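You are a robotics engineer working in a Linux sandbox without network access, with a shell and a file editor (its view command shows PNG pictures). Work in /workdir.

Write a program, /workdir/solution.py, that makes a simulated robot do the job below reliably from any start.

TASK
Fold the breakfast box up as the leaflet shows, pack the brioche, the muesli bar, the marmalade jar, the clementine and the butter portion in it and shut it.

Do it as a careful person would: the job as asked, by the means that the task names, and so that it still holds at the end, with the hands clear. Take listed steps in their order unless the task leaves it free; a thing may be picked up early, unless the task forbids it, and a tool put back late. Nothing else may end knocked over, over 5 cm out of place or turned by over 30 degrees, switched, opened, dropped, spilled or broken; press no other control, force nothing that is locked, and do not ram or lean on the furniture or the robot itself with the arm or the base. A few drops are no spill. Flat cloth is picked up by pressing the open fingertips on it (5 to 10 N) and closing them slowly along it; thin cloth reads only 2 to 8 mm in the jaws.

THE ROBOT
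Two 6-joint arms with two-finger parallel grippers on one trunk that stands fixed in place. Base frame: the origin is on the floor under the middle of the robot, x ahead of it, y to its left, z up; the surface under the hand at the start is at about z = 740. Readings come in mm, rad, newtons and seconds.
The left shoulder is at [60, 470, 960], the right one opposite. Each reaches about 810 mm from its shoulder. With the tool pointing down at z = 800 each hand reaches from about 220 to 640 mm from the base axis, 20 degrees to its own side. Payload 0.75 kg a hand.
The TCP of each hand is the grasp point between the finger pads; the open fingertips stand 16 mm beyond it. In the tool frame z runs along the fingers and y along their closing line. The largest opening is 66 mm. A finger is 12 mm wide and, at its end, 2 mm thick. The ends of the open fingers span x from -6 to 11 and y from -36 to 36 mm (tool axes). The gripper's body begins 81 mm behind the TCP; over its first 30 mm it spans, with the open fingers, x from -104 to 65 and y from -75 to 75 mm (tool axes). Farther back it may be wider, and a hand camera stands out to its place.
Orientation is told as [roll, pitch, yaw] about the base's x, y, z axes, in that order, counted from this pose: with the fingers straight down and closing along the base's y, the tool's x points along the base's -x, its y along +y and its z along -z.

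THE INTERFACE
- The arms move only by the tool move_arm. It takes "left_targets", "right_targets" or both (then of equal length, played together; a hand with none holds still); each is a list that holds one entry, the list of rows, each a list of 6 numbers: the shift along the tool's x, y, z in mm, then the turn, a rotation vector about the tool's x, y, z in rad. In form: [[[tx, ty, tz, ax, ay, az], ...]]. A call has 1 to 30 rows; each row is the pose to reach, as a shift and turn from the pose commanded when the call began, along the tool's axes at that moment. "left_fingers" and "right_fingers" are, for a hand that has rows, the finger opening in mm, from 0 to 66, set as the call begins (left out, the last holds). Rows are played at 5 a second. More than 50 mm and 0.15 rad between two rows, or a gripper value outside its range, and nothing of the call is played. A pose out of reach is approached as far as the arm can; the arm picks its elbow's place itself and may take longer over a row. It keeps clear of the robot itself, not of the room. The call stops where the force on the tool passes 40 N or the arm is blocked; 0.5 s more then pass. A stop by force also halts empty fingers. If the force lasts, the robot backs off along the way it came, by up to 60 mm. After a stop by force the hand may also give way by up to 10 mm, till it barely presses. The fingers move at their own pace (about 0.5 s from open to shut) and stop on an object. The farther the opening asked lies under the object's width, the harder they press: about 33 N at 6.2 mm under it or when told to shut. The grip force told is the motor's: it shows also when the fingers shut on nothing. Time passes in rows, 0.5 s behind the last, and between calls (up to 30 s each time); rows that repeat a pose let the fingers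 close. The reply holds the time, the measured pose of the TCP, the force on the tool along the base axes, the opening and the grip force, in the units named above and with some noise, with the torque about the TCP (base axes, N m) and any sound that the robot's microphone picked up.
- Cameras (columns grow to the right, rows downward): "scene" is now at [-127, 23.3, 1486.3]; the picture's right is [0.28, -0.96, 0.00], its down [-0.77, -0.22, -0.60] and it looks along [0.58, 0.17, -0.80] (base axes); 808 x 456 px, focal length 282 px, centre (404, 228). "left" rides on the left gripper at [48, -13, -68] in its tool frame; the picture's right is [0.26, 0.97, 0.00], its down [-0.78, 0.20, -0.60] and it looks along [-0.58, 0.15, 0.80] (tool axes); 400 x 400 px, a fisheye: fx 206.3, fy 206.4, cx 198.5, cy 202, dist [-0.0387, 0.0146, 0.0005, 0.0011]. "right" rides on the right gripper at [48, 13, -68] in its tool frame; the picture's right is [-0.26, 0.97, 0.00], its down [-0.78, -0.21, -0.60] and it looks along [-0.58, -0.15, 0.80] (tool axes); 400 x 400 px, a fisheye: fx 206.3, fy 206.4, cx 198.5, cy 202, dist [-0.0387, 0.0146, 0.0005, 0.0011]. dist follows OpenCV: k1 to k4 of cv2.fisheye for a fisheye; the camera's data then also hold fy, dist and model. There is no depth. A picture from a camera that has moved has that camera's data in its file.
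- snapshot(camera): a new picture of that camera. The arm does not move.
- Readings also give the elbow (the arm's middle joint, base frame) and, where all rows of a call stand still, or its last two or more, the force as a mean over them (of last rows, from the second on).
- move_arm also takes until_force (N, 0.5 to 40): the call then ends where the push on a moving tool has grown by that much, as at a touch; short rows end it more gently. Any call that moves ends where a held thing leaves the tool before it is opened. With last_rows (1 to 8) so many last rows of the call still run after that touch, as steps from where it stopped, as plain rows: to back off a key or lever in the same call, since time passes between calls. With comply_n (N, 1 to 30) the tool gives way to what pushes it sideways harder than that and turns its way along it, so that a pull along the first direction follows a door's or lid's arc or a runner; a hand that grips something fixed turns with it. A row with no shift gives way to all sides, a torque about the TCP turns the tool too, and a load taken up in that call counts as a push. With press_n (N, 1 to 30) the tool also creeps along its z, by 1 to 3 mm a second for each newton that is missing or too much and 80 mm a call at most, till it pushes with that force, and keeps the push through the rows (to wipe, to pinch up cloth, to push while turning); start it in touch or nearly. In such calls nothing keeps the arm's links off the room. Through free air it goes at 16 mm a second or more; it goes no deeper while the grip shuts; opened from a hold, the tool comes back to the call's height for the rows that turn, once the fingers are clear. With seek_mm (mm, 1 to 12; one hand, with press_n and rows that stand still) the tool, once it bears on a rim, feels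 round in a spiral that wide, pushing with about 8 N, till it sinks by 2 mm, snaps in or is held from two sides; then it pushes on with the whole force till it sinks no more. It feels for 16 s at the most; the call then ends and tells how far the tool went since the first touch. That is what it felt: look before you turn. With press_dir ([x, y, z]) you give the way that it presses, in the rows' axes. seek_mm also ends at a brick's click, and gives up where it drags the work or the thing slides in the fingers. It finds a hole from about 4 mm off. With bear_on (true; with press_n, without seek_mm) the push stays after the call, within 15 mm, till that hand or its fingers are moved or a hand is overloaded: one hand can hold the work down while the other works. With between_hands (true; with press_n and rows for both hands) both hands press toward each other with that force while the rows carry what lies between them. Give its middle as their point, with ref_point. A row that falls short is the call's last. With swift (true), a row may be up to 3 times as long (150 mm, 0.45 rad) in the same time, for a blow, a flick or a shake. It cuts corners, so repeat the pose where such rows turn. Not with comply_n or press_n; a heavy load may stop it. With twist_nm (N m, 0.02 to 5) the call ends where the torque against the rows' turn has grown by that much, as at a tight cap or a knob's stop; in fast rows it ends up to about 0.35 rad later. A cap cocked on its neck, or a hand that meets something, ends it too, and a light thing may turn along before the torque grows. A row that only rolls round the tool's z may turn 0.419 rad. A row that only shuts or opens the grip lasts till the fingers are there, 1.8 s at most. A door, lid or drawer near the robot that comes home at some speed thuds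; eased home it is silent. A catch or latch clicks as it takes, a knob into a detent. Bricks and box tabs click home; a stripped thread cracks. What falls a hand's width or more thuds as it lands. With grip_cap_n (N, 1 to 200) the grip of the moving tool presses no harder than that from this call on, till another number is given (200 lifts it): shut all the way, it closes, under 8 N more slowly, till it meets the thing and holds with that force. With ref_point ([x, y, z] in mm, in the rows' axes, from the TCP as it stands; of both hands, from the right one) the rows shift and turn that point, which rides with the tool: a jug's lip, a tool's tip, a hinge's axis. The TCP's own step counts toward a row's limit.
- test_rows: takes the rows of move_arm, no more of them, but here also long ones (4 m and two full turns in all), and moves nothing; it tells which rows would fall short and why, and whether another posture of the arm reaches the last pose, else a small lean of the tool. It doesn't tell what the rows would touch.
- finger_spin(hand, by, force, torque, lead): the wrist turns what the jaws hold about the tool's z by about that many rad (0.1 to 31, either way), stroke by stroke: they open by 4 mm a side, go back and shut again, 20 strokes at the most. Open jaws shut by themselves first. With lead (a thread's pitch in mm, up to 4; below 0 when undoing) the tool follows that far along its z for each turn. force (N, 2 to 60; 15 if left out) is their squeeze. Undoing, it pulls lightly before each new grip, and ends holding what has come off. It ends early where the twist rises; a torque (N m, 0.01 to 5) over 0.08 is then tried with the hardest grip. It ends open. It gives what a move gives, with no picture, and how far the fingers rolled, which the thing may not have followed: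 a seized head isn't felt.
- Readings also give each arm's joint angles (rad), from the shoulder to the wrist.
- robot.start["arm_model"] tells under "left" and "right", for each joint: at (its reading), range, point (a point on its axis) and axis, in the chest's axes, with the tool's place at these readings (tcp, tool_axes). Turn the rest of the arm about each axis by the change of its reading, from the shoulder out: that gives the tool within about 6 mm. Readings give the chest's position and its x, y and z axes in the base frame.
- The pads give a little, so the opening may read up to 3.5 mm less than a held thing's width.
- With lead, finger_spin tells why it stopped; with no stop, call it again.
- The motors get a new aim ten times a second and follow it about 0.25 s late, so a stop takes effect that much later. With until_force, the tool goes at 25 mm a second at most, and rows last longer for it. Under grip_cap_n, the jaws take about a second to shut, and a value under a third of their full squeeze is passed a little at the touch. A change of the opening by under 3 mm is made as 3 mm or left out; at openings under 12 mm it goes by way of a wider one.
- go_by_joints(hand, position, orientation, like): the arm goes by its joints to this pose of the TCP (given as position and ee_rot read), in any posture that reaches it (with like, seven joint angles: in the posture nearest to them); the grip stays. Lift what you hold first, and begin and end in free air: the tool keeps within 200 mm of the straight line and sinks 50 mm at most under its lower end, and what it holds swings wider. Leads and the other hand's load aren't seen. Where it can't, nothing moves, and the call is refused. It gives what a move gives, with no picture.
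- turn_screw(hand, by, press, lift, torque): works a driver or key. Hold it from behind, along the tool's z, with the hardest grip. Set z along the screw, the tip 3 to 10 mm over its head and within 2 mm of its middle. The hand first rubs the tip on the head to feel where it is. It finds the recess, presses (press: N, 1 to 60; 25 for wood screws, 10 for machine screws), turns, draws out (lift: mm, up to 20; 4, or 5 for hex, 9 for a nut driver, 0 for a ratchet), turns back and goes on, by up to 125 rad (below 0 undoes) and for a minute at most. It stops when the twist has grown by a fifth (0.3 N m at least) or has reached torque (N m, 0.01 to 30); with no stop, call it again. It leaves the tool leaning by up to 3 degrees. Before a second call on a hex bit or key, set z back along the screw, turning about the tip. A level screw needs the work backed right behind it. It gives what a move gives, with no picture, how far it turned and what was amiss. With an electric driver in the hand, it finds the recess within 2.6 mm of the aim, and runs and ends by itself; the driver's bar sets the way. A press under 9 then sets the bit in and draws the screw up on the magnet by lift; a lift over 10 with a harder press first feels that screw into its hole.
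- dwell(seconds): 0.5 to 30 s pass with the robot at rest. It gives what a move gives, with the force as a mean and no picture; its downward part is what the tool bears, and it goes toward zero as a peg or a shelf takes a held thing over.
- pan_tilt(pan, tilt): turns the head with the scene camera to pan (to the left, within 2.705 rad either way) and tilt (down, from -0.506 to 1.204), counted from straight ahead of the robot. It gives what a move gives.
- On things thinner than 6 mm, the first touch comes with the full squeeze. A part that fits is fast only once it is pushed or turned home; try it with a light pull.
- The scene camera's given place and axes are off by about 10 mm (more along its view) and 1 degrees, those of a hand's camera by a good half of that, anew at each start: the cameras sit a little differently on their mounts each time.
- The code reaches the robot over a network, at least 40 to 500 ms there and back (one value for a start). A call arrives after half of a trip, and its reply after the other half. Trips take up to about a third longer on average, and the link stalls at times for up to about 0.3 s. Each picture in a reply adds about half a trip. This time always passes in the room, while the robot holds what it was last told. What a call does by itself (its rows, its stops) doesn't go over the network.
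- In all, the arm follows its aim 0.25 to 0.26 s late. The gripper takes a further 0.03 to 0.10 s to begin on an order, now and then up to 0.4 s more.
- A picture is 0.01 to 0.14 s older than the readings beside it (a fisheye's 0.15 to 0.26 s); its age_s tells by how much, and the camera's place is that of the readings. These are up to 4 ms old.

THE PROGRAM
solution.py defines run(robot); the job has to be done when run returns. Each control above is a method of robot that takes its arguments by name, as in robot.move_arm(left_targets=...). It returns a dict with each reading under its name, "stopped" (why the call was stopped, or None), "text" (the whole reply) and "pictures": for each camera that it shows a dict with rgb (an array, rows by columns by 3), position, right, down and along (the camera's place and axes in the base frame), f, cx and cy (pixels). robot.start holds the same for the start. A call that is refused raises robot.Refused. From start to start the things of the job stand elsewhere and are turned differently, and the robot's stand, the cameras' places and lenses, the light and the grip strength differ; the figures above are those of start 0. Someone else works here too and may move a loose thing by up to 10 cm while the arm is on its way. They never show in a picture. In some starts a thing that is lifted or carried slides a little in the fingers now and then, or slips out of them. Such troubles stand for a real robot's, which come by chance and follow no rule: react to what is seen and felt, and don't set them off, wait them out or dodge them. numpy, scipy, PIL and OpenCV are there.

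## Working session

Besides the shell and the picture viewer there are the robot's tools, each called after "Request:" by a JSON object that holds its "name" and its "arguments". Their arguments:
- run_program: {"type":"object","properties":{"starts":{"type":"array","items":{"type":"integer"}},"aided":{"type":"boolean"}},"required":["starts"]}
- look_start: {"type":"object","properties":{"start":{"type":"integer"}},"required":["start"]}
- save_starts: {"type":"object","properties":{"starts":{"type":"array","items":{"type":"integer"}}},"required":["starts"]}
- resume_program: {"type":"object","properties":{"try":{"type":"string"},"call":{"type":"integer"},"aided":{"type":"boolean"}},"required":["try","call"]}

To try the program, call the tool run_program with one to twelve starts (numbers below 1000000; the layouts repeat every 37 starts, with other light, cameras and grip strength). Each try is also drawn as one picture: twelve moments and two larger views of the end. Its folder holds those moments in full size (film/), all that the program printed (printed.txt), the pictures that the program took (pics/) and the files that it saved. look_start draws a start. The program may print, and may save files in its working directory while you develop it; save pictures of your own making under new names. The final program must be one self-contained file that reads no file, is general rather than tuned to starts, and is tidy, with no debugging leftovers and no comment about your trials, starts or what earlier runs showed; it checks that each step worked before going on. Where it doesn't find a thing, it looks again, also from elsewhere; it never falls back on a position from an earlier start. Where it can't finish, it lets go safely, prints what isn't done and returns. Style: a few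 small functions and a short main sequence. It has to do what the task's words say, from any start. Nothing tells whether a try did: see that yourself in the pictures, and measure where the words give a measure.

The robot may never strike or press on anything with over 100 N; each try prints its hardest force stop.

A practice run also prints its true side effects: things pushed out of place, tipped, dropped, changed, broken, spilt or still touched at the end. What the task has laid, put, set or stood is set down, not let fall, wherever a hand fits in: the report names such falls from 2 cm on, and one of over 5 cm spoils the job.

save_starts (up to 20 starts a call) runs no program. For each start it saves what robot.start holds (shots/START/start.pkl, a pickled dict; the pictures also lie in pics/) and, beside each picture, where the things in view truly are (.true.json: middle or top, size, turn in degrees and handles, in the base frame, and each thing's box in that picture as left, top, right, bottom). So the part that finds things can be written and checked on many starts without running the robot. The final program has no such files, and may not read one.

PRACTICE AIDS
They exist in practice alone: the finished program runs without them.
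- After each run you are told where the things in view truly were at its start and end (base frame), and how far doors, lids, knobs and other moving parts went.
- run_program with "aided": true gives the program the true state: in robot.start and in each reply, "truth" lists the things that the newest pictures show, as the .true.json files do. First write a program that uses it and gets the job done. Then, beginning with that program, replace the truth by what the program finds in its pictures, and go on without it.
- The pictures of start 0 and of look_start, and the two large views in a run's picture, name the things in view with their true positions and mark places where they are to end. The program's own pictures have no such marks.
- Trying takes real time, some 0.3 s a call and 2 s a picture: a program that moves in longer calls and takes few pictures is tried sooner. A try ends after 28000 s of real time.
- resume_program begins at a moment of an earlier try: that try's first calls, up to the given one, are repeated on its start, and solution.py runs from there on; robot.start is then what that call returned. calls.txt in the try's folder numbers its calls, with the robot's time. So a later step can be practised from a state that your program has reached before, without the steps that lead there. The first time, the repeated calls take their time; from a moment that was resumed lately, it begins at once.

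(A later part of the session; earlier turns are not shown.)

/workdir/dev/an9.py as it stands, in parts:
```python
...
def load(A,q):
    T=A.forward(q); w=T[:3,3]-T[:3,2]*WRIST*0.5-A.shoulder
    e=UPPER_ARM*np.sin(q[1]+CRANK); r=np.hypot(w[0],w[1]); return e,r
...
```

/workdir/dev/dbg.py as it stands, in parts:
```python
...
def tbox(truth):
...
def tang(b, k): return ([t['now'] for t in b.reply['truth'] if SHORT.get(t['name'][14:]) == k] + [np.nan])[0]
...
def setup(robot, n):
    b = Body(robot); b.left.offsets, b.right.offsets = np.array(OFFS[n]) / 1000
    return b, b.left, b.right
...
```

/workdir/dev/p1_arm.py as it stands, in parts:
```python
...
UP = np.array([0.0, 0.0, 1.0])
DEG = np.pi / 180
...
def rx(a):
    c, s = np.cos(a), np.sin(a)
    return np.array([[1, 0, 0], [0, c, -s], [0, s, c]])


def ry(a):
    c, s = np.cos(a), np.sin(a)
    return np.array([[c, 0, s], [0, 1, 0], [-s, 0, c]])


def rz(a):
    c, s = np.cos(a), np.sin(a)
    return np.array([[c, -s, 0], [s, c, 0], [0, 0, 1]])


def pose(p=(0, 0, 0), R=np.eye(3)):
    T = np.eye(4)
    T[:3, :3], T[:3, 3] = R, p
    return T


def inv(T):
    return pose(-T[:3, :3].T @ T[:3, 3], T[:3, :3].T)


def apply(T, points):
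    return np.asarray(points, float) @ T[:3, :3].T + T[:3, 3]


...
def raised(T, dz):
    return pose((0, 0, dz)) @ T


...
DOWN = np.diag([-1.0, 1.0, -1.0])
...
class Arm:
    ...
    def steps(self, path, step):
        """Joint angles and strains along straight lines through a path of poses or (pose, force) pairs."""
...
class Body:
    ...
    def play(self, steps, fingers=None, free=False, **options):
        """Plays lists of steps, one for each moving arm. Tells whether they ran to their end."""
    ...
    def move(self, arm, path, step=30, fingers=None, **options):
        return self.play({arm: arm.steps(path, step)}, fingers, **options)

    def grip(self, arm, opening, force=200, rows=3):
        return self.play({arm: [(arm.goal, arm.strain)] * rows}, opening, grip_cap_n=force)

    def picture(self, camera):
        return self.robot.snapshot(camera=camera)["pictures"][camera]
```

View /workdir/start0/pics/000_scene.png

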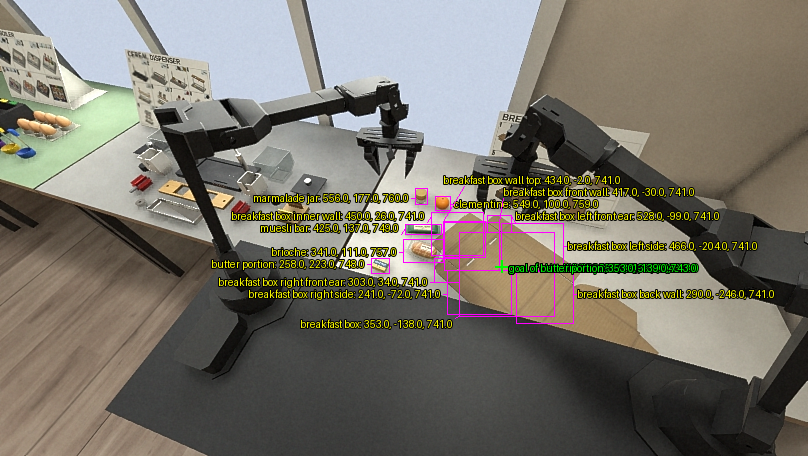

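```bash
cd /workdir && ls runs/025_start26/pics runs/018_start12 runs/018_start12/film view; cat dev/vis0.py dev/lay.py; python dev/lay.py
```

```text
runs/018_start12:
calls.txt
film
film.png
pics
printed.txt
solution.py

runs/018_start12/film:
00_0s.png
01_5s.png
02_17s.png
03_22s.png
04_29s.png
05_34s.png
06_46s.png
07_51s.png
08_57s.png
09_63s.png
10_107s.png
11_107s.png

runs/025_start26/pics:
069_scene.json
069_scene.png

view:
a.png
b.png
m0.png
m1.png
m2.png
top.png
import numpy as np, cv2, json
from scipy.spatial.transform import Rotation as Rot
from scipy.optimize import least_squares
def load(path):
    p=json.load(open(path[:-4]+'.json')); p['rgb']=cv2.imread(path)[:,:,::-1].copy()
    return p
def camT(p):
    T=np.eye(4); T[:3,:3]=np.array([p['right'],p['down'],p['along']]).T; T[:3,3]=p['position']
    U,_,V=np.linalg.svd(T[:3,:3]); T[:3,:3]=U@V
    return T
def proj(p,T,X):
    c=(X-T[:3,3])@T[:3,:3]
    if 'dist' not in p: return np.stack([p['cx']+p['f']*c[...,0]/c[...,2],p['cy']+p['f']*c[...,1]/c[...,2]],-1)
    r=np.hypot(c[...,0],c[...,1])+1e-9; t=np.arctan2(r,c[...,2]); k=p['dist']; t2=t*t
    d=t*(1+t2*(k[0]+t2*(k[1]+t2*(k[2]+t2*k[3]))))/r
    return np.stack([p['cx']+p['f']*d*c[...,0],p['cy']+p['fy']*d*c[...,1]],-1)
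def boxT(x,y,yawdeg,z=740):
    T=np.eye(4); T[:3,:3]=Rot.from_euler('z',yawdeg-180,degrees=True).as_matrix(); T[:3,3]=[x,y,z]; return T
def rect(p,Tc,u0,u1,v0,v1,s=2,z=3):
    # picture: up = +u, left = +v
    v,u=np.meshgrid(np.arange(v1,v0,-1/s),np.arange(u1,u0,-1/s))
    m=proj(p,Tc,np.stack([u,v,0*u+z],-1)).astype(np.float32)
    return cv2.remap(p['rgb'],m[...,0],m[...,1],cv2.INTER_CUBIC)
import json,glob,numpy as np
for s in range(37):
    T={}
    for f in glob.glob(f'shots/{s}/pics/*.true.json'):
        d=json.load(open(f)); d=d if isinstance(d,list) else d.get('things',d)
        for t in d: T[t['name']]=t
    b=T['breakfast box']; l=T.get('leaflet')
    o=f"{s:2d} box {b['centre'][0]:.0f},{b['centre'][1]:.0f} {b['yaw']%360-180:4.0f} | "
    if l:
        a=np.radians(l['yaw']+90); n=np.array([np.cos(a),np.sin(a)]); t=np.array([-n[1],n[0]]); c=np.array(l['centre'][:2])-n*96.5
        o+=f"leaf {np.degrees(a):4.0f} {(c+t*210).round()} {(c-t*210).round()} "
    o+=' | '+' '.join('%d,%d'%tuple(T[k]['centre'][:2]) for k in ('brioche','muesli bar','marmalade jar','clementine','butter portion') if k in T)
    print(o)
 0 box 353,-138  -31 |  | 341,111 425,137 556,177 549,100 258,223
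 1 box 452,-145  -11 |  | 305,127 440,258 509,284 574,181 498,153
 2 box 338,-170    1 |  | 429,167 643,125 527,84 575,-78 275,125
 3 box 427,-372  -35 |  | 413,128 468,-38 576,115 365,-37 580,-35
 4 box 487,-150   11 |  | 332,200 428,296 603,285 690,212 554,146
 5 box 334,-258    1 |  | 384,14 463,160 603,-69 302,114 510,-24
 6 box 347,-245  -42 |  | 345,165 577,59 452,134 310,18 452,12
 7 box 435,-220   14 |  | 386,236 514,193 598,91 305,34 303,155
 8 box 417,-275   -7 |  | 323,23 467,167 573,77 511,-9 294,124
 9 box 331,-234  -30 |  | 566,-22 305,159 427,38 290,43 413,117
10 box 264,-195  -15 |  | 520,138 335,146 547,-38 412,190 246,107
11 box 418,-91  -10 |  | 334,310 325,193 458,267 586,126 232,42
12 box 323,-70    6 |  | 386,334 596,299 608,126 518,130 489,202
13 box 427,-178    0 |  | 333,143 447,148 568,164 578,85 249,5
14 box 383,-285   18 | leaf   -9 [675. -40.] [ 609. -455.]  | 333,151 450,67 569,118 539,-74 334,17
15 box 354,-222  -28 |  | 377,76 452,243 551,125 481,157 280,189
16 box 409,-96  -19 |  | 305,179 596,196 399,350 500,303 490,191
17 box 360,-182  -11 |  | 480,138 288,126 543,260 375,284 581,125
18 box 370,-246  -24 |  | 322,50 396,57 471,135 621,-82 365,205
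19 box 342,-70   11 |  | 490,267 566,85 583,169 623,247 439,167
20 box 454,-276   20 |  | 324,71 622,163 561,-19 443,70 349,205
21 box 407,-193   -3 |  | 589,277 377,296 437,172 598,182 511,112
22 box 380,-331  -14 |  | 354,172 451,-13 580,3 472,167 221,26
23 box 326,-124  -10 |  | 585,60 499,195 380,283 608,209 249,243
24 box 406,-31  -23 |  | 273,241 464,245 608,202 612,114 543,386
25 box 379,-175   12 |  | 342,240 370,100 591,244 520,116 505,250
26 box 423,-117  -12 |  | 413,219 411,337 664,177 554,393 271,197
27 box 444,-135  -29 |  | 430,244 661,137 343,110 560,228 452,152
28 box 388,-158  -19 |  | 304,268 440,236 461,119 536,92 527,223
29 box 432,-232   -9 |  | 317,50 415,135 489,151 597,176 271,152
30 box 364,-286  -28 |  | 318,40 444,91 627,123 531,-10 407,-8
31 box 419,-119   18 |  | 455,224 647,191 519,369 317,364 259,217
32 box 416,-218  -25 |  | 309,101 481,190 630,215 588,85 279,12
33 box 360,-122    7 |  | 311,176 549,118 570,228 396,250 497,183
34 box 371,-163   15 |  | 568,87 575,221 357,248 537,323 310,177
35 box 432,-177   16 |  | 327,107 444,116 604,47 466,262 243,132
36 box 425,-339   -3 |  | 343,-73 612,-90 545,87 475,-1 685,-175
```

View /workdir/runs/025_start26/pics/069_scene.png

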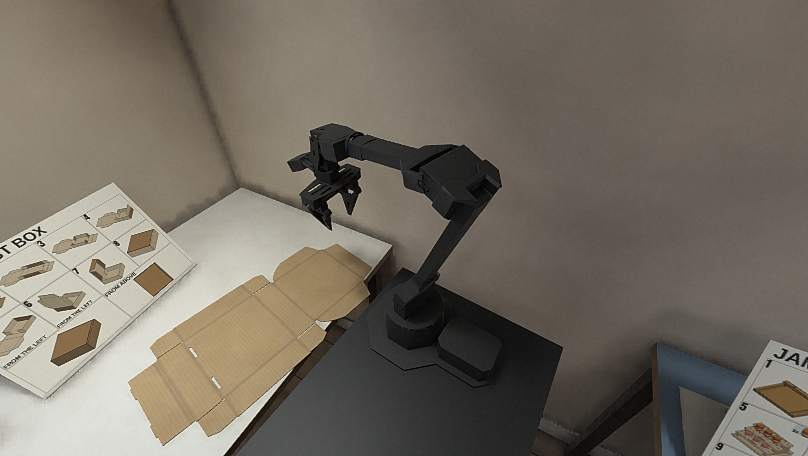

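View /workdir/runs/018_start12/film.png

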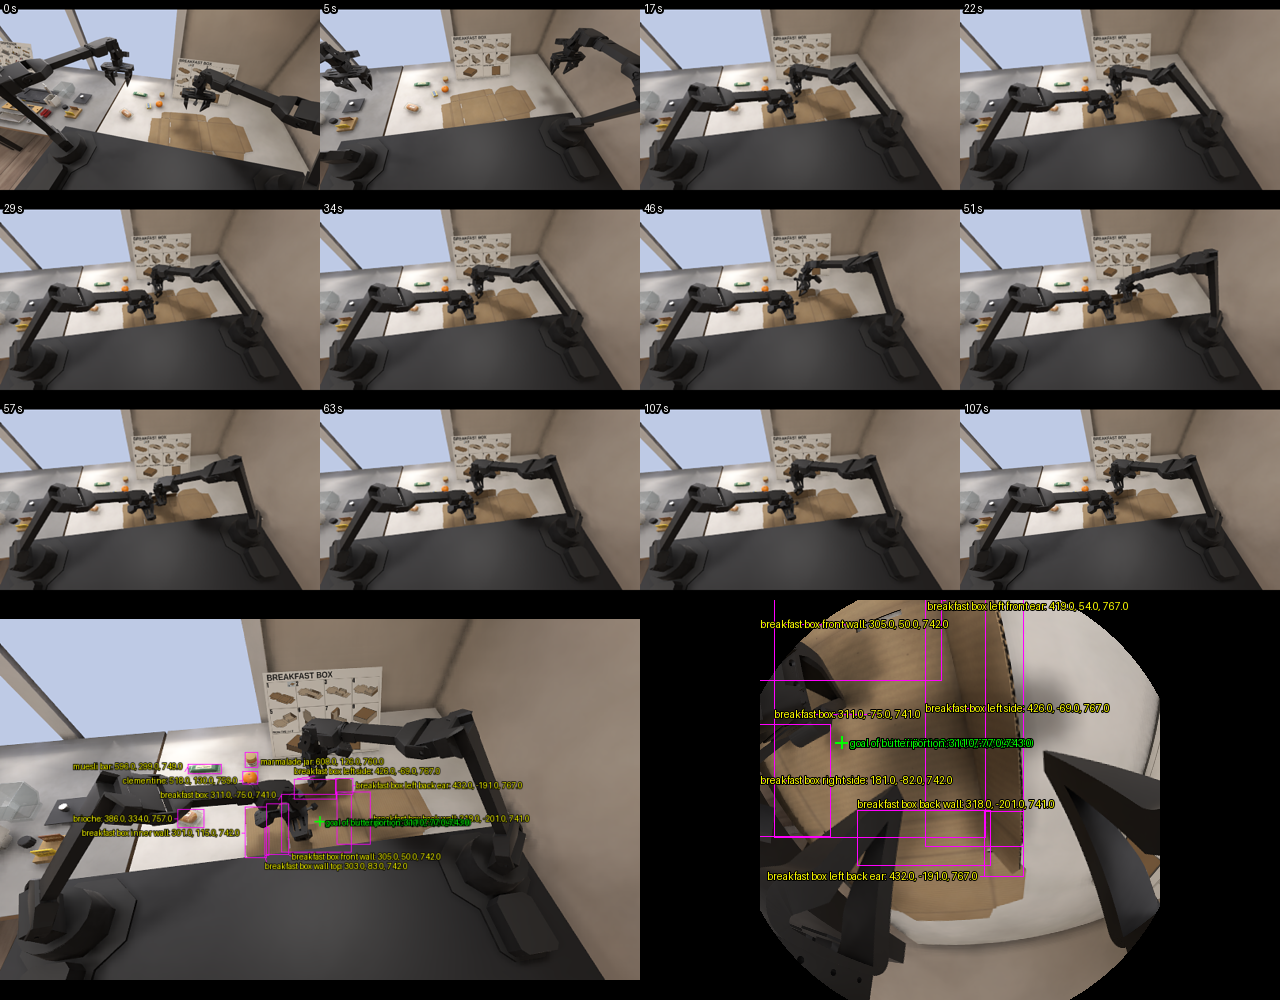

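```bash
cd /workdir && cat dev/e17.py; cat runs/024_start26/printed.txt; cat runs/025_start26/printed.txt; cat runs/018_start12/printed.txt | cut -c1-120
```

```text
def run(robot):
    b, L, R = setup(robot, 26)
    def rep(tag):
        Bn = tbox(b.reply['truth']); print(tag, apply(inv(Bn) @ R.tip, [0, -R.opening / 2, 0]), apply(inv(Bn) @ R.tip, [0, R.opening / 2, 0]), R.opening, b.reply['right_finger_force'], (Bn[:3, :3].T @ R.force).round(), tang(b, 'far'))
    b.move(R, [raised(R.tip, -30)], free=True)
    for N, P in ((5, 14), (9, 20), (13, 24)):
        B = tbox(b.reply['truth'])
        def at(z, lean, w=66, u=97): return B @ pose((u, 0, z), ry(lean * DEG) @ rz(-90 * DEG) @ DOWN) @ pose((0, w / 2, 0))
        b.move(R, [at(70, 1.3)], fingers=66, free=True); b.move(R, [at(12, 1.3)], free=True); b.move(R, [at(4.5, 1.3), (at(4.5, 1.3), -3 * UP)], step=4); rep('down')
        b.grip(R, 0, N); rep('pinch')
        w = R.opening
        for a in (-1.3, 0, 2, 4, 6, 9, 12, 15, 18, 22, 26, 30, 35):
            b.move(R, [(at(4.5, -a, w, 130 - w / 2), -P * UP)], step=4); rep(a)
            if R.opening < 55: break
        robot.dwell(seconds=3); b.grip(R, 66); b.move(R, [raised(R.tip, 30)], step=8); rep('rest')
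        if tang(b, 'far') > 6: break
down [96.5 -0.8  4.7] [162.4  -0.2   2.9] 65.9 0.1 [-5. -3.  9.] 0.0
pinch [96.7 -0.8  4.5] [159.6  -0.2   2.6] 63.0 4.7 [-1. -1. 13.] 0.0
-1.3 [96.7 -0.8  4.4] [159.7  -0.3   2.7] 63.0 4.2 [-3. -1. 22.] 0.2
0 [96.6 -0.8  4.5] [159.6  -0.2   4.4] 63.0 4.5 [ 7.  5. 12.] 1.7
2 [96.9 -0.7  4.7] [159.5  -0.2   6.2] 62.6 3.5 [ 7.  4. 12.] 3.4
4 [96.8 -0.9  4.8] [159.2  -0.4   8.8] 62.6 3.6 [ 7.  5. 10.] 6.0
6 [96.7 -0.9  4.8] [159.   -0.3  10.7] 62.6 3.4 [ 8.  5. 10.] 7.8
9 [96.8 -0.6  5.1] [146.4  -0.1  12. ] 50.0 1.3 [ 1.  2. 15.] 0.0
rest [102.1  -4.1  33.6] [167.2  -3.3  44.1] 65.9 0.0 [ 3.  2. -3.] 0.0
down [98.9 -1.9  4.8] [164.8  -1.9   3.1] 65.9 0.2 [-3. -2. 12.] 0.0
pinch [99.3 -1.8  4.8] [159.1  -1.5   3.1] 59.8 7.6 [ 2.  1. 14.] 0.1
-1.3 [99.5 -1.9  4.6] [159.3  -1.7   2.9] 59.8 8.1 [ 4.  2. 31.] 0.1
0 [99.3 -1.7  4.7] [159.1  -1.4   4.9] 59.8 8.1 [10.  6. 13.] 1.9
2 [99.6 -2.   4.8] [159.4  -1.8   6.6] 59.8 7.5 [10.  5. 12.] 3.6
4 [99.5 -2.1  5. ] [158.8  -2.    8.9] 59.4 7.9 [10.  5. 14.] 5.7
6 [100.   -1.7   5.1] [159.1  -1.6  10.7] 59.4 7.3 [ 9.  5. 13.] 7.4
9 [101.2  -1.9   4.8] [135.5  -1.2   9.1] 34.6 2.0 [-4. -2. 17.] 0.0
rest [93.1 -3.6 33.8] [158.4  -3.5  43.1] 65.9 0.1 [ 2.  1. -4.] 0.0
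down [96.8 -2.   4.9] [162.7  -1.7   2.8] 65.9 0.8 [-8. -5. 13.] 0.0
pinch [97.7 -1.7  4.8] [159.5  -1.2   2.9] 61.9 12.2 [-1. -1. 15.] 0.2
-1.3 [97.7 -1.8  4.5] [159.6  -1.4   2.6] 61.9 11.8 [ 3.  1. 34.] 0.2
0 [97.3 -2.   4.6] [159.2  -1.5   4.5] 61.9 12.3 [ 6.  4. 19.] 1.9
2 [97.4 -1.7  4.8] [158.9  -1.3   7. ] 61.6 12.0 [ 9.  5. 17.] 4.2
4 [97.3 -2.3  4.8] [158.8  -2.    8.6] 61.6 11.6 [ 9.  5. 18.] 5.9
6 [100.2  -2.6   4.7] [135.7  -2.5   7.3] 35.6 3.6 [-5. -2. 25.] 0.7
rest [86.3 -1.6 33.6] [152.   -1.6  38.1] 65.9 0.0 [ 1.  0. -4.] 0.6
down [ 97.3 -59.7   4.8] [163.1 -59.3   3. ] 65.9 0.0 [-4. -2.  7.] 0.0
62 [ 97.7 -59.5   5.1] [160.7 -59.3   4.6] 63.0 2.1 [ 0.  0. 11.] 0.0
58.5 [100.3 -59.3   5.1] [159.3 -58.9   4. ] 59.0 3.1 [-1. -1.  7.] 0.1
55 [102.3 -58.9   5.1] [159.5 -58.5   4. ] 57.2 4.2 [-8. -3.  8.] 0.1
51 [107.2 -59.4   4.9] [159.4 -58.9   3.8] 52.2 2.5 [-9. -4.  8.] -0.0
down [ 98.1 -61.6   5.1] [164.  -61.5   3.9] 65.9 0.0 [ 0. -0. 14.] 0.0
62 [ 98.8 -61.4   5. ] [162.1 -61.1   4.9] 63.4 3.3 [-1. -2. 16.] 0.0
58.5 [ 98.6 -61.6   5.1] [159.1 -61.3   4.4] 60.5 5.0 [-6. -3. 12.] 0.0
55 [101.5 -61.2   4.9] [159.5 -61.3   3.8] 58.0 5.9 [-6. -2. 15.] 0.0
51 [104.9 -61.    4.9] [159.3 -60.5   3.8] 54.4 6.7 [-10.  -4.  15.] 0.0
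hold     tip[-24.9  31.5   3.9] aim[-25.  30.   3.] F[ 1. -2. 23.] o65.9 g0.1 | box[323, -72, 741] 6 t0 
press [163.9 -16.9   2.6] ang 1.0 r 62.4 [0.0] [-3. -2. 20.] 
in [161.2 -19.1   2.7] ang 1.2 r 59.7 [0.0] [17.  3.  5.] 
ease [161.4 -17.3   3.2] ang 1.6 r 59.9 [0.2] [-5. -8.  0.] 
4 [160.9 -12.3   3.1] ang 1.6 r 59.4 [-0.0] [-3. -6.  2.] 
4.1 [160.9 -12.3   3.3] ang 1.7 r 59.4 [0.1] [-2. -6.  0.] 
8 [160.9 -12.2   8.1] ang 6.3 r 59.8 [4.8] [-3. -7. -0.] 
12 [160.7 -11.8  12.1] ang 10.1 r 60.1 [8.8] [-4. -7. -0.] 
16 [149.1  -3.7  16.5] ang 17.5 r 49.9 [0.1] [-11.  -8.   1.] 
roll [166.6 -20.2   2.1] ang 0.5 r 65.1 [0.1] [-0. -0. 15.] 
in [159.9 -20.8   2.6] ang 1.1 r 58.4 [0.1] [20.  9.  0.] 
ease [160.6 -21.3   4.5] ang 2.9 r 59.2 [2.0] [ 3. -5. -2.] 
4 [160.7 -21.3   4.7] ang 3.1 r 59.3 [2.0] [ 1. -5.  2.] 
4.1 [160.2 -22.6   5.2] ang 3.6 r 58.8 [3.0] [18.  5. -5.] 
8 [160.2 -22.4   8.7] ang 7.0 r 59.2 [6.3] [ 1. -5. -0.] 
12 [159.7 -22.4  13.1] ang 11.2 r 59.4 [10.4] [ 0. -4. -0.] 
16 [158.9 -22.3  17.4] ang 15.5 r 59.6 [15.0] [ 1. -5. -1.] 
20 [157.3 -22.5  21.9] ang 20.1 r 59.4 [19.7] [16.  5. -7.] 
25 [156.5 -22.4  24.5] ang 22.7 r 59.6 [22.5] [15.  5. -7.] 
30 [153.5 -22.5  30.8] ang 29.3 r 59.7 [29.5] [15.  5. -6.] 
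40 [148.  -22.8  38.5] ang 38.5 r 59.5 [38.5] [17.  4. -1.] 
50 [142.5 -23.2  44.9] ang 46.6 r 59.6 [47.1] [15.  4. -1.] 
60 [135.  -23.4  49.7] ang 55.1 r 58.7 [57.0] [12.  4. -2.] 
75 [114.3 -19.8  46.3] ang 74.0 r 46.6 [78.1] [11.  3. -1.] 
90 [ 99.3 -19.7  46.5] ang 92.9 r 45.0 [95.6] [9. 4. 0.] 
105 [ 88.7 -20.2  43.7] ang 106.8 r 44.1 [109.7] [8. 2. 0.] 
120 [ 85.7 -18.7  40.3] ang 112.2 r 41.9 [115.4] [2. 1. 4.] 
back [ 96.9 -15.5  29.4] ang 99.4 r 28.3 [105.0] [-3. -8.  3.] 
back [104.1 -15.6  26.6] ang 84.1 r 25.2 [93.1] [-5. -9.  2.] 
back [116.  -13.2  25. ] ang 58.3 r 27.6 [81.1] [-5. -7.  2.] 
up [134.   -7.2  80.1] ang 67.5 r 85.1 [62.8] [ 2.  0. -4.] 
wait [134.   -7.2  80.2] ang 67.5 r 85.2 [62.8] [ 0.  1. -4.] 
wait [134.   -7.2  80.2] ang 67.5 r 85.2 [62.8] [-1.  1. -5.] 
wait [134.   -7.2  80.4] ang 67.6 r 85.3 [62.8] [-0.  1. -4.] 
```

```bash
cd /workdir && cat > dev/e19.py <<'EOF'
def run(robot):
    b, L, R = setup(robot, 26)
    def rep(tag):
        Bn = tbox(b.reply['truth']); print(tag, apply(inv(Bn) @ R.tip, [0, -R.opening / 2, 0]), apply(inv(Bn) @ R.tip, [0, R.opening / 2, 0]), R.opening, b.reply['right_finger_force'], (Bn[:3, :3].T @ R.force).round(), tang(b, 'far'))
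    b.move(R, [raised(R.tip, -30)], free=True)
    for N, P, r0, r1 in ((8, 16, -15, 25), (8, 16, 15, -25), (12, 20, -15, 30)):
        B = tbox(b.reply['truth'])
        def at(z, lean, roll, w=66, u=97): return B @ pose((u, 0, z), ry(lean * DEG) @ rx(roll * DEG) @ rz(-90 * DEG) @ DOWN) @ pose((5.5 * np.sign(roll), w / 2, 0))
        b.move(R, [at(70, 2.4, r0)], fingers=66, free=True); b.move(R, [at(12, 2.4, r0)], free=True); b.move(R, [at(4.5, 2.4, r0), (at(4.5, 2.4, r0), -10 * UP)], step=4); rep('down')
        b.grip(R, 0, N); rep('pinch')
        w = R.opening
        for a, r in ((-2, r0), (-1, r0 / 100), (0, r1 / 100), (3, r1), (6, r1), (10, r1), (15, r1), (20, r1), (25, r1), (30, r1), (35, r1)):
            b.move(R, [(at(4.5, -a, r, w, 130 - w / 2), -P * UP)], step=6); rep(a)
            if R.opening < 50: break
        robot.dwell(seconds=3); b.grip(R, 66); b.move(R, [raised(R.tip, 30)], step=8); rep('rest')
        if tang(b, 'far') > 6: break
EOF
cat > mk <<'EOF'
#!/bin/sh
cd /workdir; cat dev/p1_arm.py dev/dbg.py "$@" > solution.py
EOF
chmod +x mk; ./mk dev/e19.py
```

```text
(no output)
```

Request:
{"name": "resume_program", "arguments": {"try": "023_start26", "call": 28, "aided": true}}

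```text
start 26: the program ran to its end; ended at 129 s after 38 calls; force stops 0; side effects: none; picture: runs/026_start26/film.png
truly, at the start (base frame, mm): breakfast box middle [423.0, -117.0, 741.0], turned 168.0 degrees; brioche middle [413.0, 219.0, 757.0], turned -7.0 degrees; breakfast box inside top [422.0, -119.0, 743.0], turned 168.0 degrees; muesli bar middle [411.0, 337.0, 749.0], turned 127.0 degrees; marmalade jar middle [664.0, 177.0, 760.0], turned 74.0 degrees; clementine middle [554.0, 393.0, 759.0], turned 70.0 degrees; butter portion middle [271.0, 197.0, 748.0], turned 11.0 degrees; breakfast box right side middle [295.0, -90.0, 741.0], turned to 0.0 degrees (shut 90.0, open 0.0); breakfast box right front ear middle [320.0, 30.0, 741.0], turned to -0.0 degrees (shut 90.0, open 0.0); breakfast box right back ear middle [270.0, -210.0, 741.0], turned to 0.0 degrees (shut 90.0, open 0.0); breakfast box front wall middle [449.0, 6.0, 741.0], turned to -0.0 degrees (shut 90.0, open 0.0); breakfast box wall top middle [455.0, 38.0, 741.0], turned to -0.0 degrees (shut 90.0, open 0.0); breakfast box back wall middle [397.0, -240.0, 741.0], turned to -0.0 degrees (shut 90.0, open 0.0); breakfast box inner wall middle [462.0, 69.0, 741.0], turned to -0.0 degrees (shut 90.0, open 0.0); breakfast box right lid wing middle [254.0, -337.0, 741.0], turned to 0.0 degrees (shut 90.0, open 0.0); breakfast box left side middle [551.0, -144.0, 741.0], turned to 0.0 degrees (shut 90.0, open 0.0)
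truly, at the end (base frame, mm): breakfast box middle [412.0, -244.0, 742.0], turned 177.0 degrees; brioche middle [413.0, 219.0, 757.0], turned -7.0 degrees; breakfast box inside top [412.0, -245.0, 743.0], turned 177.0 degrees; muesli bar middle [411.0, 337.0, 749.0], turned 127.0 degrees; marmalade jar middle [664.0, 177.0, 760.0], turned 74.0 degrees; clementine middle [554.0, 393.0, 759.0], turned 70.0 degrees; butter portion middle [271.0, 197.0, 748.0], turned 11.0 degrees; breakfast box left side middle [543.0, -250.0, 742.0], turned to 0.0 degrees (shut 90.0, open 0.0); breakfast box left back ear middle [536.0, -373.0, 742.0], turned to 0.2 degrees (shut 90.0, open 0.0); breakfast box left front ear middle [549.0, -128.0, 742.0], turned to 0.0 degrees (shut 90.0, open 0.0); breakfast box back wall middle [406.0, -369.0, 742.0], turned to -0.0 degrees (shut 90.0, open 0.0); breakfast box front wall middle [419.0, -118.0, 742.0], turned to 0.0 degrees (shut 90.0, open 0.0); breakfast box wall top middle [420.0, -86.0, 742.0], turned to 0.0 degrees (shut 90.0, open 0.0); breakfast box left lid wing middle [519.0, -499.0, 742.0], turned to 0.0 degrees (shut 90.0, open 0.0); breakfast box inner wall middle [422.0, -54.0, 742.0], turned to 0.0 degrees (shut 90.0, open 0.0); breakfast box lid middle [399.0, -489.0, 741.0], turned to 0.0 degrees (shut 90.0, open 0.0)
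truly, parts that move: breakfast box right side turns from 90 (shut) to 0 (open) degrees: 0 at the start, 0 to 0 on the way, 0 at the end; breakfast box right front ear turns from 90 (shut) to 0 (open) degrees: -0 at the start, -0 to -0 on the way, -0 at the end; breakfast box right back ear turns from 90 (shut) to 0 (open) degrees: 0 at the start, 0 to 0 on the way, 0 at the end; breakfast box front wall turns from 90 (shut) to 0 (open) degrees: -0 at the start, -0 to 0.1 on the way, 0 at the end; breakfast box wall top turns from 90 (shut) to 0 (open) degrees: -0 at the start, -0 to -0 on the way, 0 at the end; breakfast box back wall turns from 90 (shut) to 0 (open) degrees: -0 at the start, -0 to -0 on the way, -0 at the end; breakfast box inner wall turns from 90 (shut) to 0 (open) degrees: -0 at the start, -0 to -0 on the way, 0 at the end; breakfast box right lid wing turns from 90 (shut) to 0 (open) degrees: 0 at the start, 0 to 0 on the way, 0 at the end
down [99.1 -5.8  5.3] [165.   -6.1   2.9] 65.9 0.1 [ 2.  1. 21.] 0.0
pinch [100.   -5.2   5.3] [159.4  -4.9   3. ] 59.4 6.8 [-3. -3. 19.] 0.1
-2 [100.2  -5.3   5.2] [159.6  -4.8   3.2] 59.4 6.3 [ 2.  1. 29.] 0.5
-1 [100.  -5.   5.] [159.4  -4.2   4.2] 59.4 6.7 [10.  5. 11.] 1.3
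0 [101.5  -5.4   4.7] [159.8  -4.7   3.8] 58.3 6.5 [-13. -10.  28.] 1.2
3 [101.7  -5.5   7.5] [155.2  -5.3   9.7] 53.6 1.9 [-2. -4. 14.] 1.1
6 [102.6  -6.    7.6] [140.3  -5.7  10.7] 37.8 2.0 [-2. -4. 16.] 1.1
rest [93.9 -8.2 36.9] [159.5  -8.6  42.7] 65.9 0.1 [ 1.  1. -5.] 0.0
down [99.1  3.3  6.6] [164.5   3.6   4. ] 65.5 0.0 [-5. -2. 16.] 0.0
pinch [100.8   3.5   6.1] [159.7   4.2   3.8] 59.0 6.9 [ 0. -0. 16.] 0.0
-2 [100.8   3.5   6.1] [159.5   4.1   4.2] 58.7 6.4 [ 3.  1. 22.] 0.4
-1 [100.5   3.6   4.4] [159.5   3.1   3. ] 59.0 6.5 [-5. -3. 22.] 0.1
0 [102.9   2.8   4.6] [159.1   2.8   4.5] 56.2 6.6 [9. 6. 9.] 1.0
3 [104.1   3.    5.9] [149.8   5.    7.3] 45.7 4.5 [-15.  -7.  25.] 0.0
rest [97.9  2.8 37.2] [163.7   5.4  40.6] 65.9 0.1 [ 8.  7. -4.] 0.0
down [99.2 -5.5  5.5] [165.1  -5.6   3.1] 65.9 0.2 [ 3.  3. 19.] 0.0
pinch [99.9 -5.3  5.3] [159.2  -5.    2.9] 59.4 10.1 [-6. -4. 20.] 0.0
-2 [100.2  -5.2   5.1] [159.5  -4.8   2.9] 59.4 10.4 [ 5.  3. 32.] 0.2
-1 [100.2  -4.8   4.9] [159.2  -4.2   4. ] 59.0 10.4 [ 9.  5. 14.] 1.0
0 [100.2  -5.1   4.6] [159.6  -4.5   3.8] 59.4 10.8 [-10.  -8.  28.] 1.2
3 [103.4  -4.6   8.1] [159.5  -5.6  11.2] 56.2 9.5 [ 5. -3. 18.] 5.3
6 [103.5  -4.6   8.1] [159.1  -5.8  13.6] 55.8 10.5 [ 6. -1. 17.] 7.7
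10 [103.1  -4.9   8.1] [158.   -6.   17.7] 55.8 10.6 [ 9. -1. 16.] 12.0
15 [105.2  -4.4   8.2] [138.7  -4.6  16.8] 34.6 0.0 [-0. -3. 15.] 0.1
rest [110.5  -7.6  38.9] [174.  -11.8  56. ] 65.9 0.1 [ 3.  2. -5.] 0.0
```

```bash
cd /workdir && cat dev/top.py && python dev/top.py 3 6 10 36 22 4 && python -c "
from PIL import Image; print(Image.open('view/top.png').size)"
```

```text
import sys,pickle,numpy as np,cv2
ims=[]
for s in sys.argv[1:]:
    p=pickle.load(open(f'shots/{s}/start.pkl','rb'))['pictures']['scene']
    k=3.2; X,Y=np.meshgrid(np.arange(900,50,-k),np.arange(550,-850,-k),indexing='ij')
    d=np.stack([X,Y,X*0+740],-1)-p['position']; z=d@p['along']
    im=cv2.remap(p['rgb'],(p['cx']+p['f']*(d@p['right'])/z).astype('f4'),(p['cy']+p['f']*(d@p['down'])/z).astype('f4'),1)[...,::-1].copy()
    for x in (200,400,600,800): im[int((900-x)/k),::3]=(0,0,255)
    for y in (-600,-400,-200,0,200,400): im[::3,int((550-y)/k)]=(0,0,255) if y else (0,255,0)
    cv2.putText(im,s,(5,20),0,.7,(0,255,255),2); ims.append(im)
cv2.imwrite('view/top.png',np.vstack([np.hstack(ims[i:i+4]) for i in range(0,len(ims),4)]))Traceback (most recent call last):
  File "/workdir/dev/top.py", line 11, in <module>
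    cv2.imwrite('view/top.png',np.vstack([np.hstack(ims[i:i+4]) for i in range(0,len(ims),4)]))
                               ~~~~~~~~~^^^^^^^^^^^^^^^^^^^^^^^^^^^^^^^^^^^^^^^^^^^^^^^^^^^^^^
    return _nx.concatenate(arrs, 0, dtype=dtype, casting=casting)
           ~~~~~~~~~~~~~~~^^^^^^^^^^^^^^^^^^^^^^^^^^^^^^^^^^^^^^^
ValueError: all the input array dimensions except for the concatenation axis must match exactly, but along dimension 1, the array at index 0 has size 1752 and the array at index 1 has size 876
```

View /workdir/view/top.png

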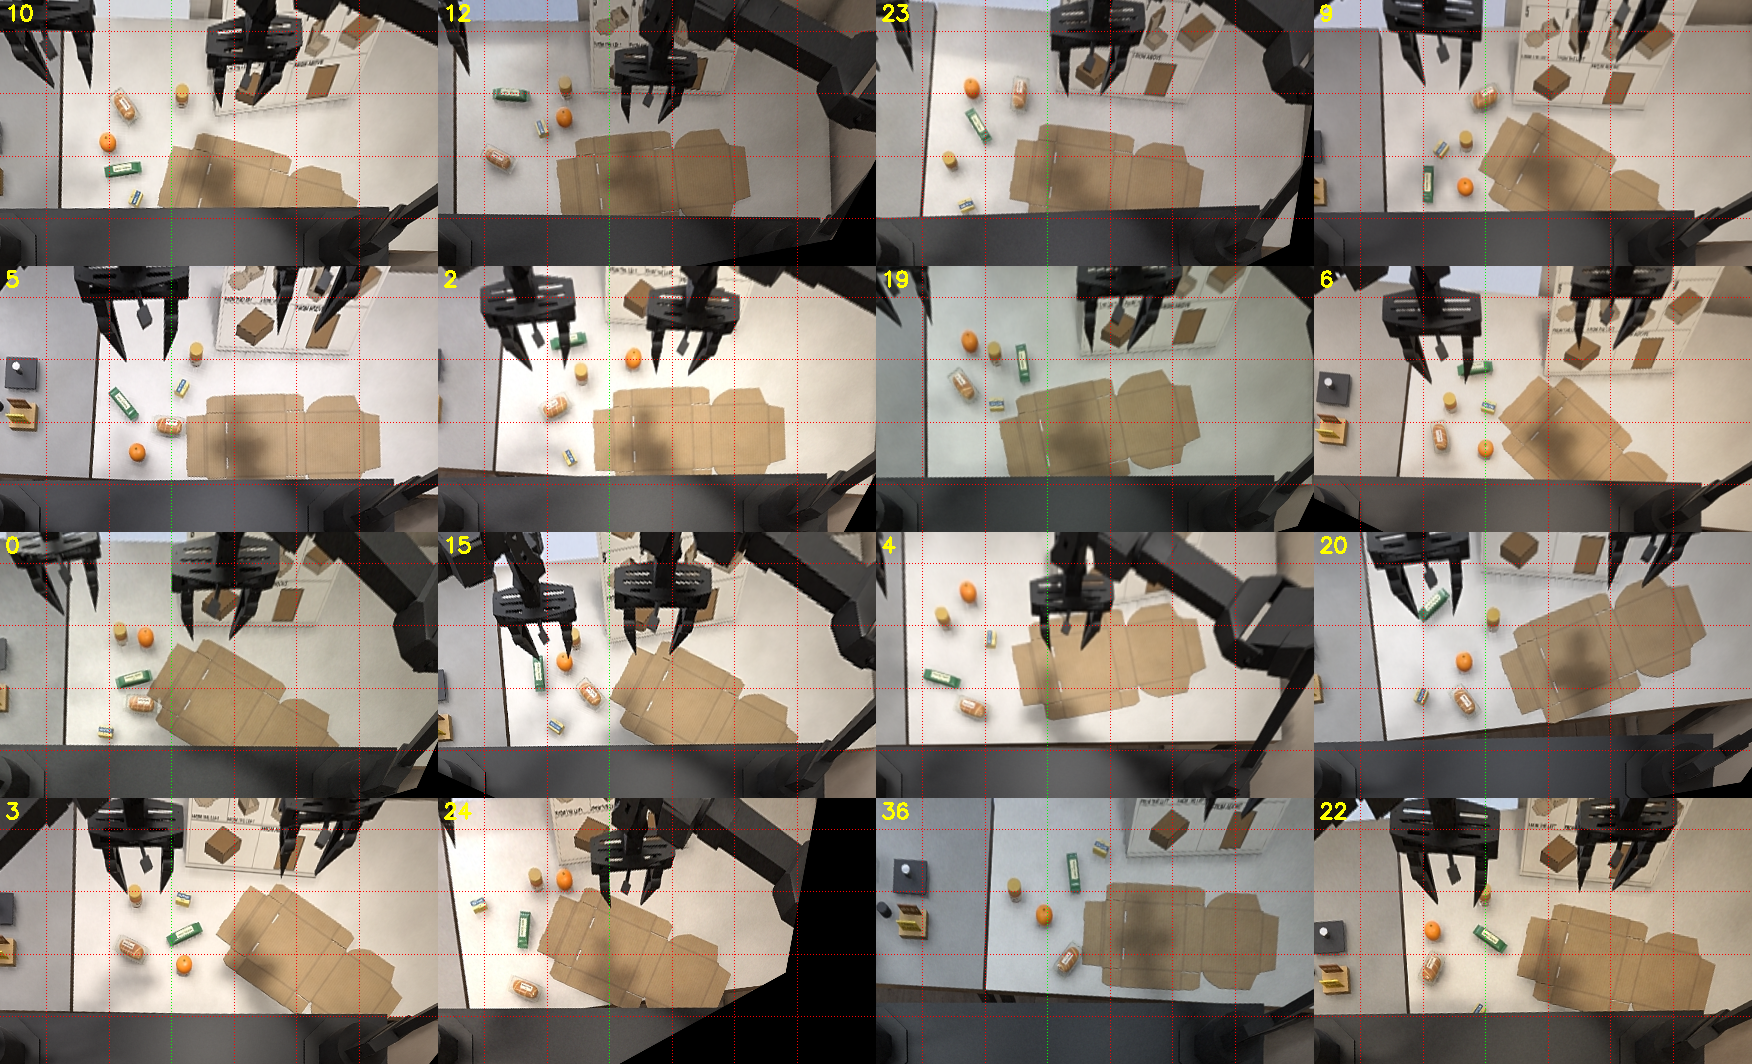

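```bash
cd /workdir && cat > dev/e20.py <<'EOF'
def run(robot):
    b, L, R = setup(robot, 26)
    def rep(tag):
        Bn = tbox(b.reply['truth']); print(tag, apply(inv(Bn) @ R.tip, [0, -R.opening / 2, 0]), apply(inv(Bn) @ R.tip, [0, R.opening / 2, 0]), R.opening, b.reply['right_finger_force'], (Bn[:3, :3].T @ R.force).round(), tang(b, 'far'), tang(b, 'farBE'))
    b.move(R, [raised(R.tip, -30)], free=True)
    for N, P, l0 in ((15, 8, 1.5), (25, 8, 1.0), (15, 12, 2)):
        B = tbox(b.reply['truth'])
        def at(z, lean, w=66, u=96): return B @ pose((u, -106, z), ry(lean * DEG) @ rz(-90 * DEG) @ DOWN) @ pose((0, w / 2, 0))
        b.move(R, [at(70, l0)], fingers=66, free=True); b.picture('right'); b.move(R, [at(12, l0)], free=True); b.move(R, [at(4, l0), (at(4, l0), -P * UP)], step=4); rep('down')
        b.play({R: R.steps([(at(4, l0, 66, 97.8), -P * UP)], 4) * 6}, 0, grip_cap_n=N); rep('pinch')
        w = R.opening
        for a in (0, 4, 8, 12, 16, 20, 25, 30, 35, 40):
            if R.opening < 45: break
            b.move(R, [(at(3.5, -a, w, 130.8 - w / 2), -P * UP)], step=6); rep(a)
        robot.dwell(seconds=3); b.grip(R, 66); b.move(R, [raised(R.tip, 30)], step=8); rep('rest')
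        if tang(b, 'far') > 6: break
EOF
./mk dev/e20.py
```

```text
(no output)
```

Request:
{"name": "resume_program", "arguments": {"try": "023_start26", "call": 28, "aided": true}}

```text
start 26: the program ran to its end; ended at 73 s after 19 calls; force stops 0; side effects: bb box left back ear is still touched; bb box back is still touched; picture: runs/027_start26/film.png
truly, at the start (base frame, mm): breakfast box middle [423.0, -117.0, 741.0], turned 168.0 degrees; brioche middle [413.0, 219.0, 757.0], turned -7.0 degrees; breakfast box inside top [422.0, -119.0, 743.0], turned 168.0 degrees; muesli bar middle [411.0, 337.0, 749.0], turned 127.0 degrees; marmalade jar middle [664.0, 177.0, 760.0], turned 74.0 degrees; clementine middle [554.0, 393.0, 759.0], turned 70.0 degrees; butter portion middle [271.0, 197.0, 748.0], turned 11.0 degrees; breakfast box right side middle [295.0, -90.0, 741.0], turned to 0.0 degrees (shut 90.0, open 0.0); breakfast box right front ear middle [320.0, 30.0, 741.0], turned to -0.0 degrees (shut 90.0, open 0.0); breakfast box right back ear middle [270.0, -210.0, 741.0], turned to 0.0 degrees (shut 90.0, open 0.0); breakfast box front wall middle [449.0, 6.0, 741.0], turned to -0.0 degrees (shut 90.0, open 0.0); breakfast box wall top middle [455.0, 38.0, 741.0], turned to -0.0 degrees (shut 90.0, open 0.0); breakfast box back wall middle [397.0, -240.0, 741.0], turned to -0.0 degrees (shut 90.0, open 0.0); breakfast box inner wall middle [462.0, 69.0, 741.0], turned to -0.0 degrees (shut 90.0, open 0.0); breakfast box right lid wing middle [254.0, -337.0, 741.0], turned to 0.0 degrees (shut 90.0, open 0.0); breakfast box left side middle [551.0, -144.0, 741.0], turned to 0.0 degrees (shut 90.0, open 0.0)
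truly, at the end (base frame, mm): breakfast box middle [407.0, -252.0, 757.0], turned 174.0 degrees; brioche middle [413.0, 219.0, 757.0], turned -7.0 degrees; breakfast box inside top [406.0, -254.0, 758.0], turned 174.0 degrees; muesli bar middle [411.0, 337.0, 749.0], turned 127.0 degrees; marmalade jar middle [664.0, 177.0, 760.0], turned 74.0 degrees; clementine middle [554.0, 393.0, 759.0], turned 70.0 degrees; butter portion middle [271.0, 197.0, 748.0], turned 11.0 degrees; breakfast box left back ear middle [521.0, -388.0, 777.0], turned to 1.1 degrees (shut 90.0, open 0.0); breakfast box left side middle [534.0, -266.0, 777.0], turned to 14.7 degrees (shut 90.0, open 0.0); breakfast box back wall middle [393.0, -377.0, 756.0], turned to -1.3 degrees (shut 90.0, open 0.0); breakfast box left lid wing middle [499.0, -513.0, 764.0], turned to 0.0 degrees (shut 90.0, open 0.0); breakfast box lid middle [381.0, -497.0, 753.0], turned to -0.4 degrees (shut 90.0, open 0.0); breakfast box left front ear middle [547.0, -144.0, 777.0], turned to -0.0 degrees (shut 90.0, open 0.0); breakfast box right back ear middle [264.0, -360.0, 744.0], turned to 0.0 degrees (shut 90.0, open 0.0); breakfast box front wall middle [420.0, -127.0, 757.0], turned to 0.0 degrees (shut 90.0, open 0.0); breakfast box right side middle [277.0, -238.0, 744.0], turned to 0.1 degrees (shut 90.0, open 0.0)
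truly, parts that move: breakfast box right side turns from 90 (shut) to 0 (open) degrees: 0 at the start, 0 to 0.1 on the way, 0.1 at the end; breakfast box right front ear turns from 90 (shut) to 0 (open) degrees: -0 at the start, -0 to -0 on the way, -0 at the end; breakfast box right back ear turns from 90 (shut) to 0 (open) degrees: 0 at the start, 0 to 0 on the way, 0 at the end; breakfast box front wall turns from 90 (shut) to 0 (open) degrees: -0 at the start, -0 to -0 on the way, 0 at the end; breakfast box wall top turns from 90 (shut) to 0 (open) degrees: -0 at the start, -0 to -0 on the way, -0 at the end; breakfast box back wall turns from 90 (shut) to 0 (open) degrees: -0 at the start, -1.3 to -0 on the way, -1.3 at the end; breakfast box inner wall turns from 90 (shut) to 0 (open) degrees: -0 at the start, -0 to -0 on the way, -0 at the end; breakfast box right lid wing turns from 90 (shut) to 0 (open) degrees: 0 at the start, 0 to 0 on the way, 0 at the end
down [  95.4 -105.     5. ] [ 161.3 -105.1    3.2] 65.9 0.0 [ 0.  0. 19.] 0.0 0.0
pinch [ 105.9 -104.6    4.2] [ 157.3 -104.6    2.5] 51.5 13.9 [-7. -1. 13.] -0.0 0.0
0 [ 105.4 -104.5    2.7] [ 157.2 -104.5    2.6] 51.8 14.8 [8. 3. 4.] 0.0 -0.0
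4 [ 105.6 -104.7    2.6] [ 157.3 -104.7    5.8] 51.8 13.8 [7. 3. 2.] 3.3 -0.2
8 [ 105.6 -104.8    2.5] [ 156.7 -104.8    9.2] 51.5 14.1 [6. 3. 6.] 7.1 -0.4
12 [ 106.2 -104.6    2.6] [ 156.7 -104.6   12.8] 51.5 13.8 [7. 3. 5.] 10.8 -0.6
16 [ 105.9 -104.9    2.7] [ 155.6 -105.1   16.4] 51.5 13.8 [7. 4. 4.] 14.7 -0.9
20 [ 106.2 -104.8    3. ] [ 154.8 -104.8   20.1] 51.5 14.6 [6. 4. 5.] 18.5 -1.2
25 [ 106.3 -105.3    3.3] [ 153.2 -105.4   24.6] 51.5 14.4 [4. 5. 7.] 23.4 -1.6
30 [ 106.7 -104.9    3.4] [ 151.4 -105.1   28.9] 51.5 14.4 [3. 4. 4.] 28.4 -2.0
  !! right hand out of reach, approached as far as the arm can: row 2 (row 2: joint 6 at its end (1 is at the shoulder); short by 5.0 mm and 0.052 rad)
35 [ 106.3 -104.9    3.7] [ 150.2 -105.1   30.5] 51.5 14.1 [1. 2. 4.] 29.9 -2.2
  !! right hand out of reach, approached as far as the arm can: row 1 (row 1: joint 6 at its end (1 is at the shoulder); short by 11.0 mm and 0.035 rad)
40 [ 106.1 -104.6    3.7] [ 150.1 -104.7   30.5] 51.5 14.1 [3. 4. 4.] 29.8 -2.2
rest [ 104.6 -105.1   28.9] [ 161.  -104.6   63. ] 65.9 0.3 [ 3.  1. -5.] 14.7 1.1
```

```bash
cd /workdir
python -c "
import pickle
s=pickle.load(open('shots/26/start.pkl','rb'))
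m=s['arm_model']['right']
for k,v in m.items():
    if isinstance(v,list) and isinstance(v[0],dict):
        for j in v: print(j)
    else: print(k,v)
print(s['right_joint angles'])
"; tail -5 runs/027_start26/calls.txt | cut -c1-400
```

```text
at [1.07634, 0.42115, 0.0, 0.9725, -0.00017, 1.76523, 1.07076]
range [[-3.05433, 3.05433], [-1.81514, 1.22173], [0.0, 0.0], [0.03491, 3.10669], [-3.05433, 3.05433], [-1.8326, 2.19911], [-3.05433, 3.05433]]
point [[60.0, -470.0, -48.1], [60.0, -470.0, 0.0], [60.0, -470.0, 0.0], [144.0, -314.2, 249.4], [237.4, -140.9, 284.7], [284.2, -54.3, 302.3], [283.3, -55.9, 197.6]]
axis [[0.0, 0.0, 1.0], [-0.8802, 0.4746, 0.0], [0.0, 0.0, 0.0], [-0.8802, 0.4746, 0.0], [0.4672, 0.8664, 0.1762], [-0.8802, 0.4746, -0.0001], [-0.0081, -0.0153, -0.9999]]
slides [False, False, False, False, False, False, False]
tcp [282.6, -57.3, 102.6]
tool_axes [[-1.0, -0.0046, 0.0074], [-0.0047, 0.9999, -0.0153], [-0.0073, -0.0153, -0.9999]]
[1.077, 0.421, 0.0, 0.972, 0.0, 1.765, 1.072]
43 65.5 s move_arm
44 66.4 s move_arm
45 70.2 s dwell
46 71.5 s move_arm
47 73.2 s move_arm
```

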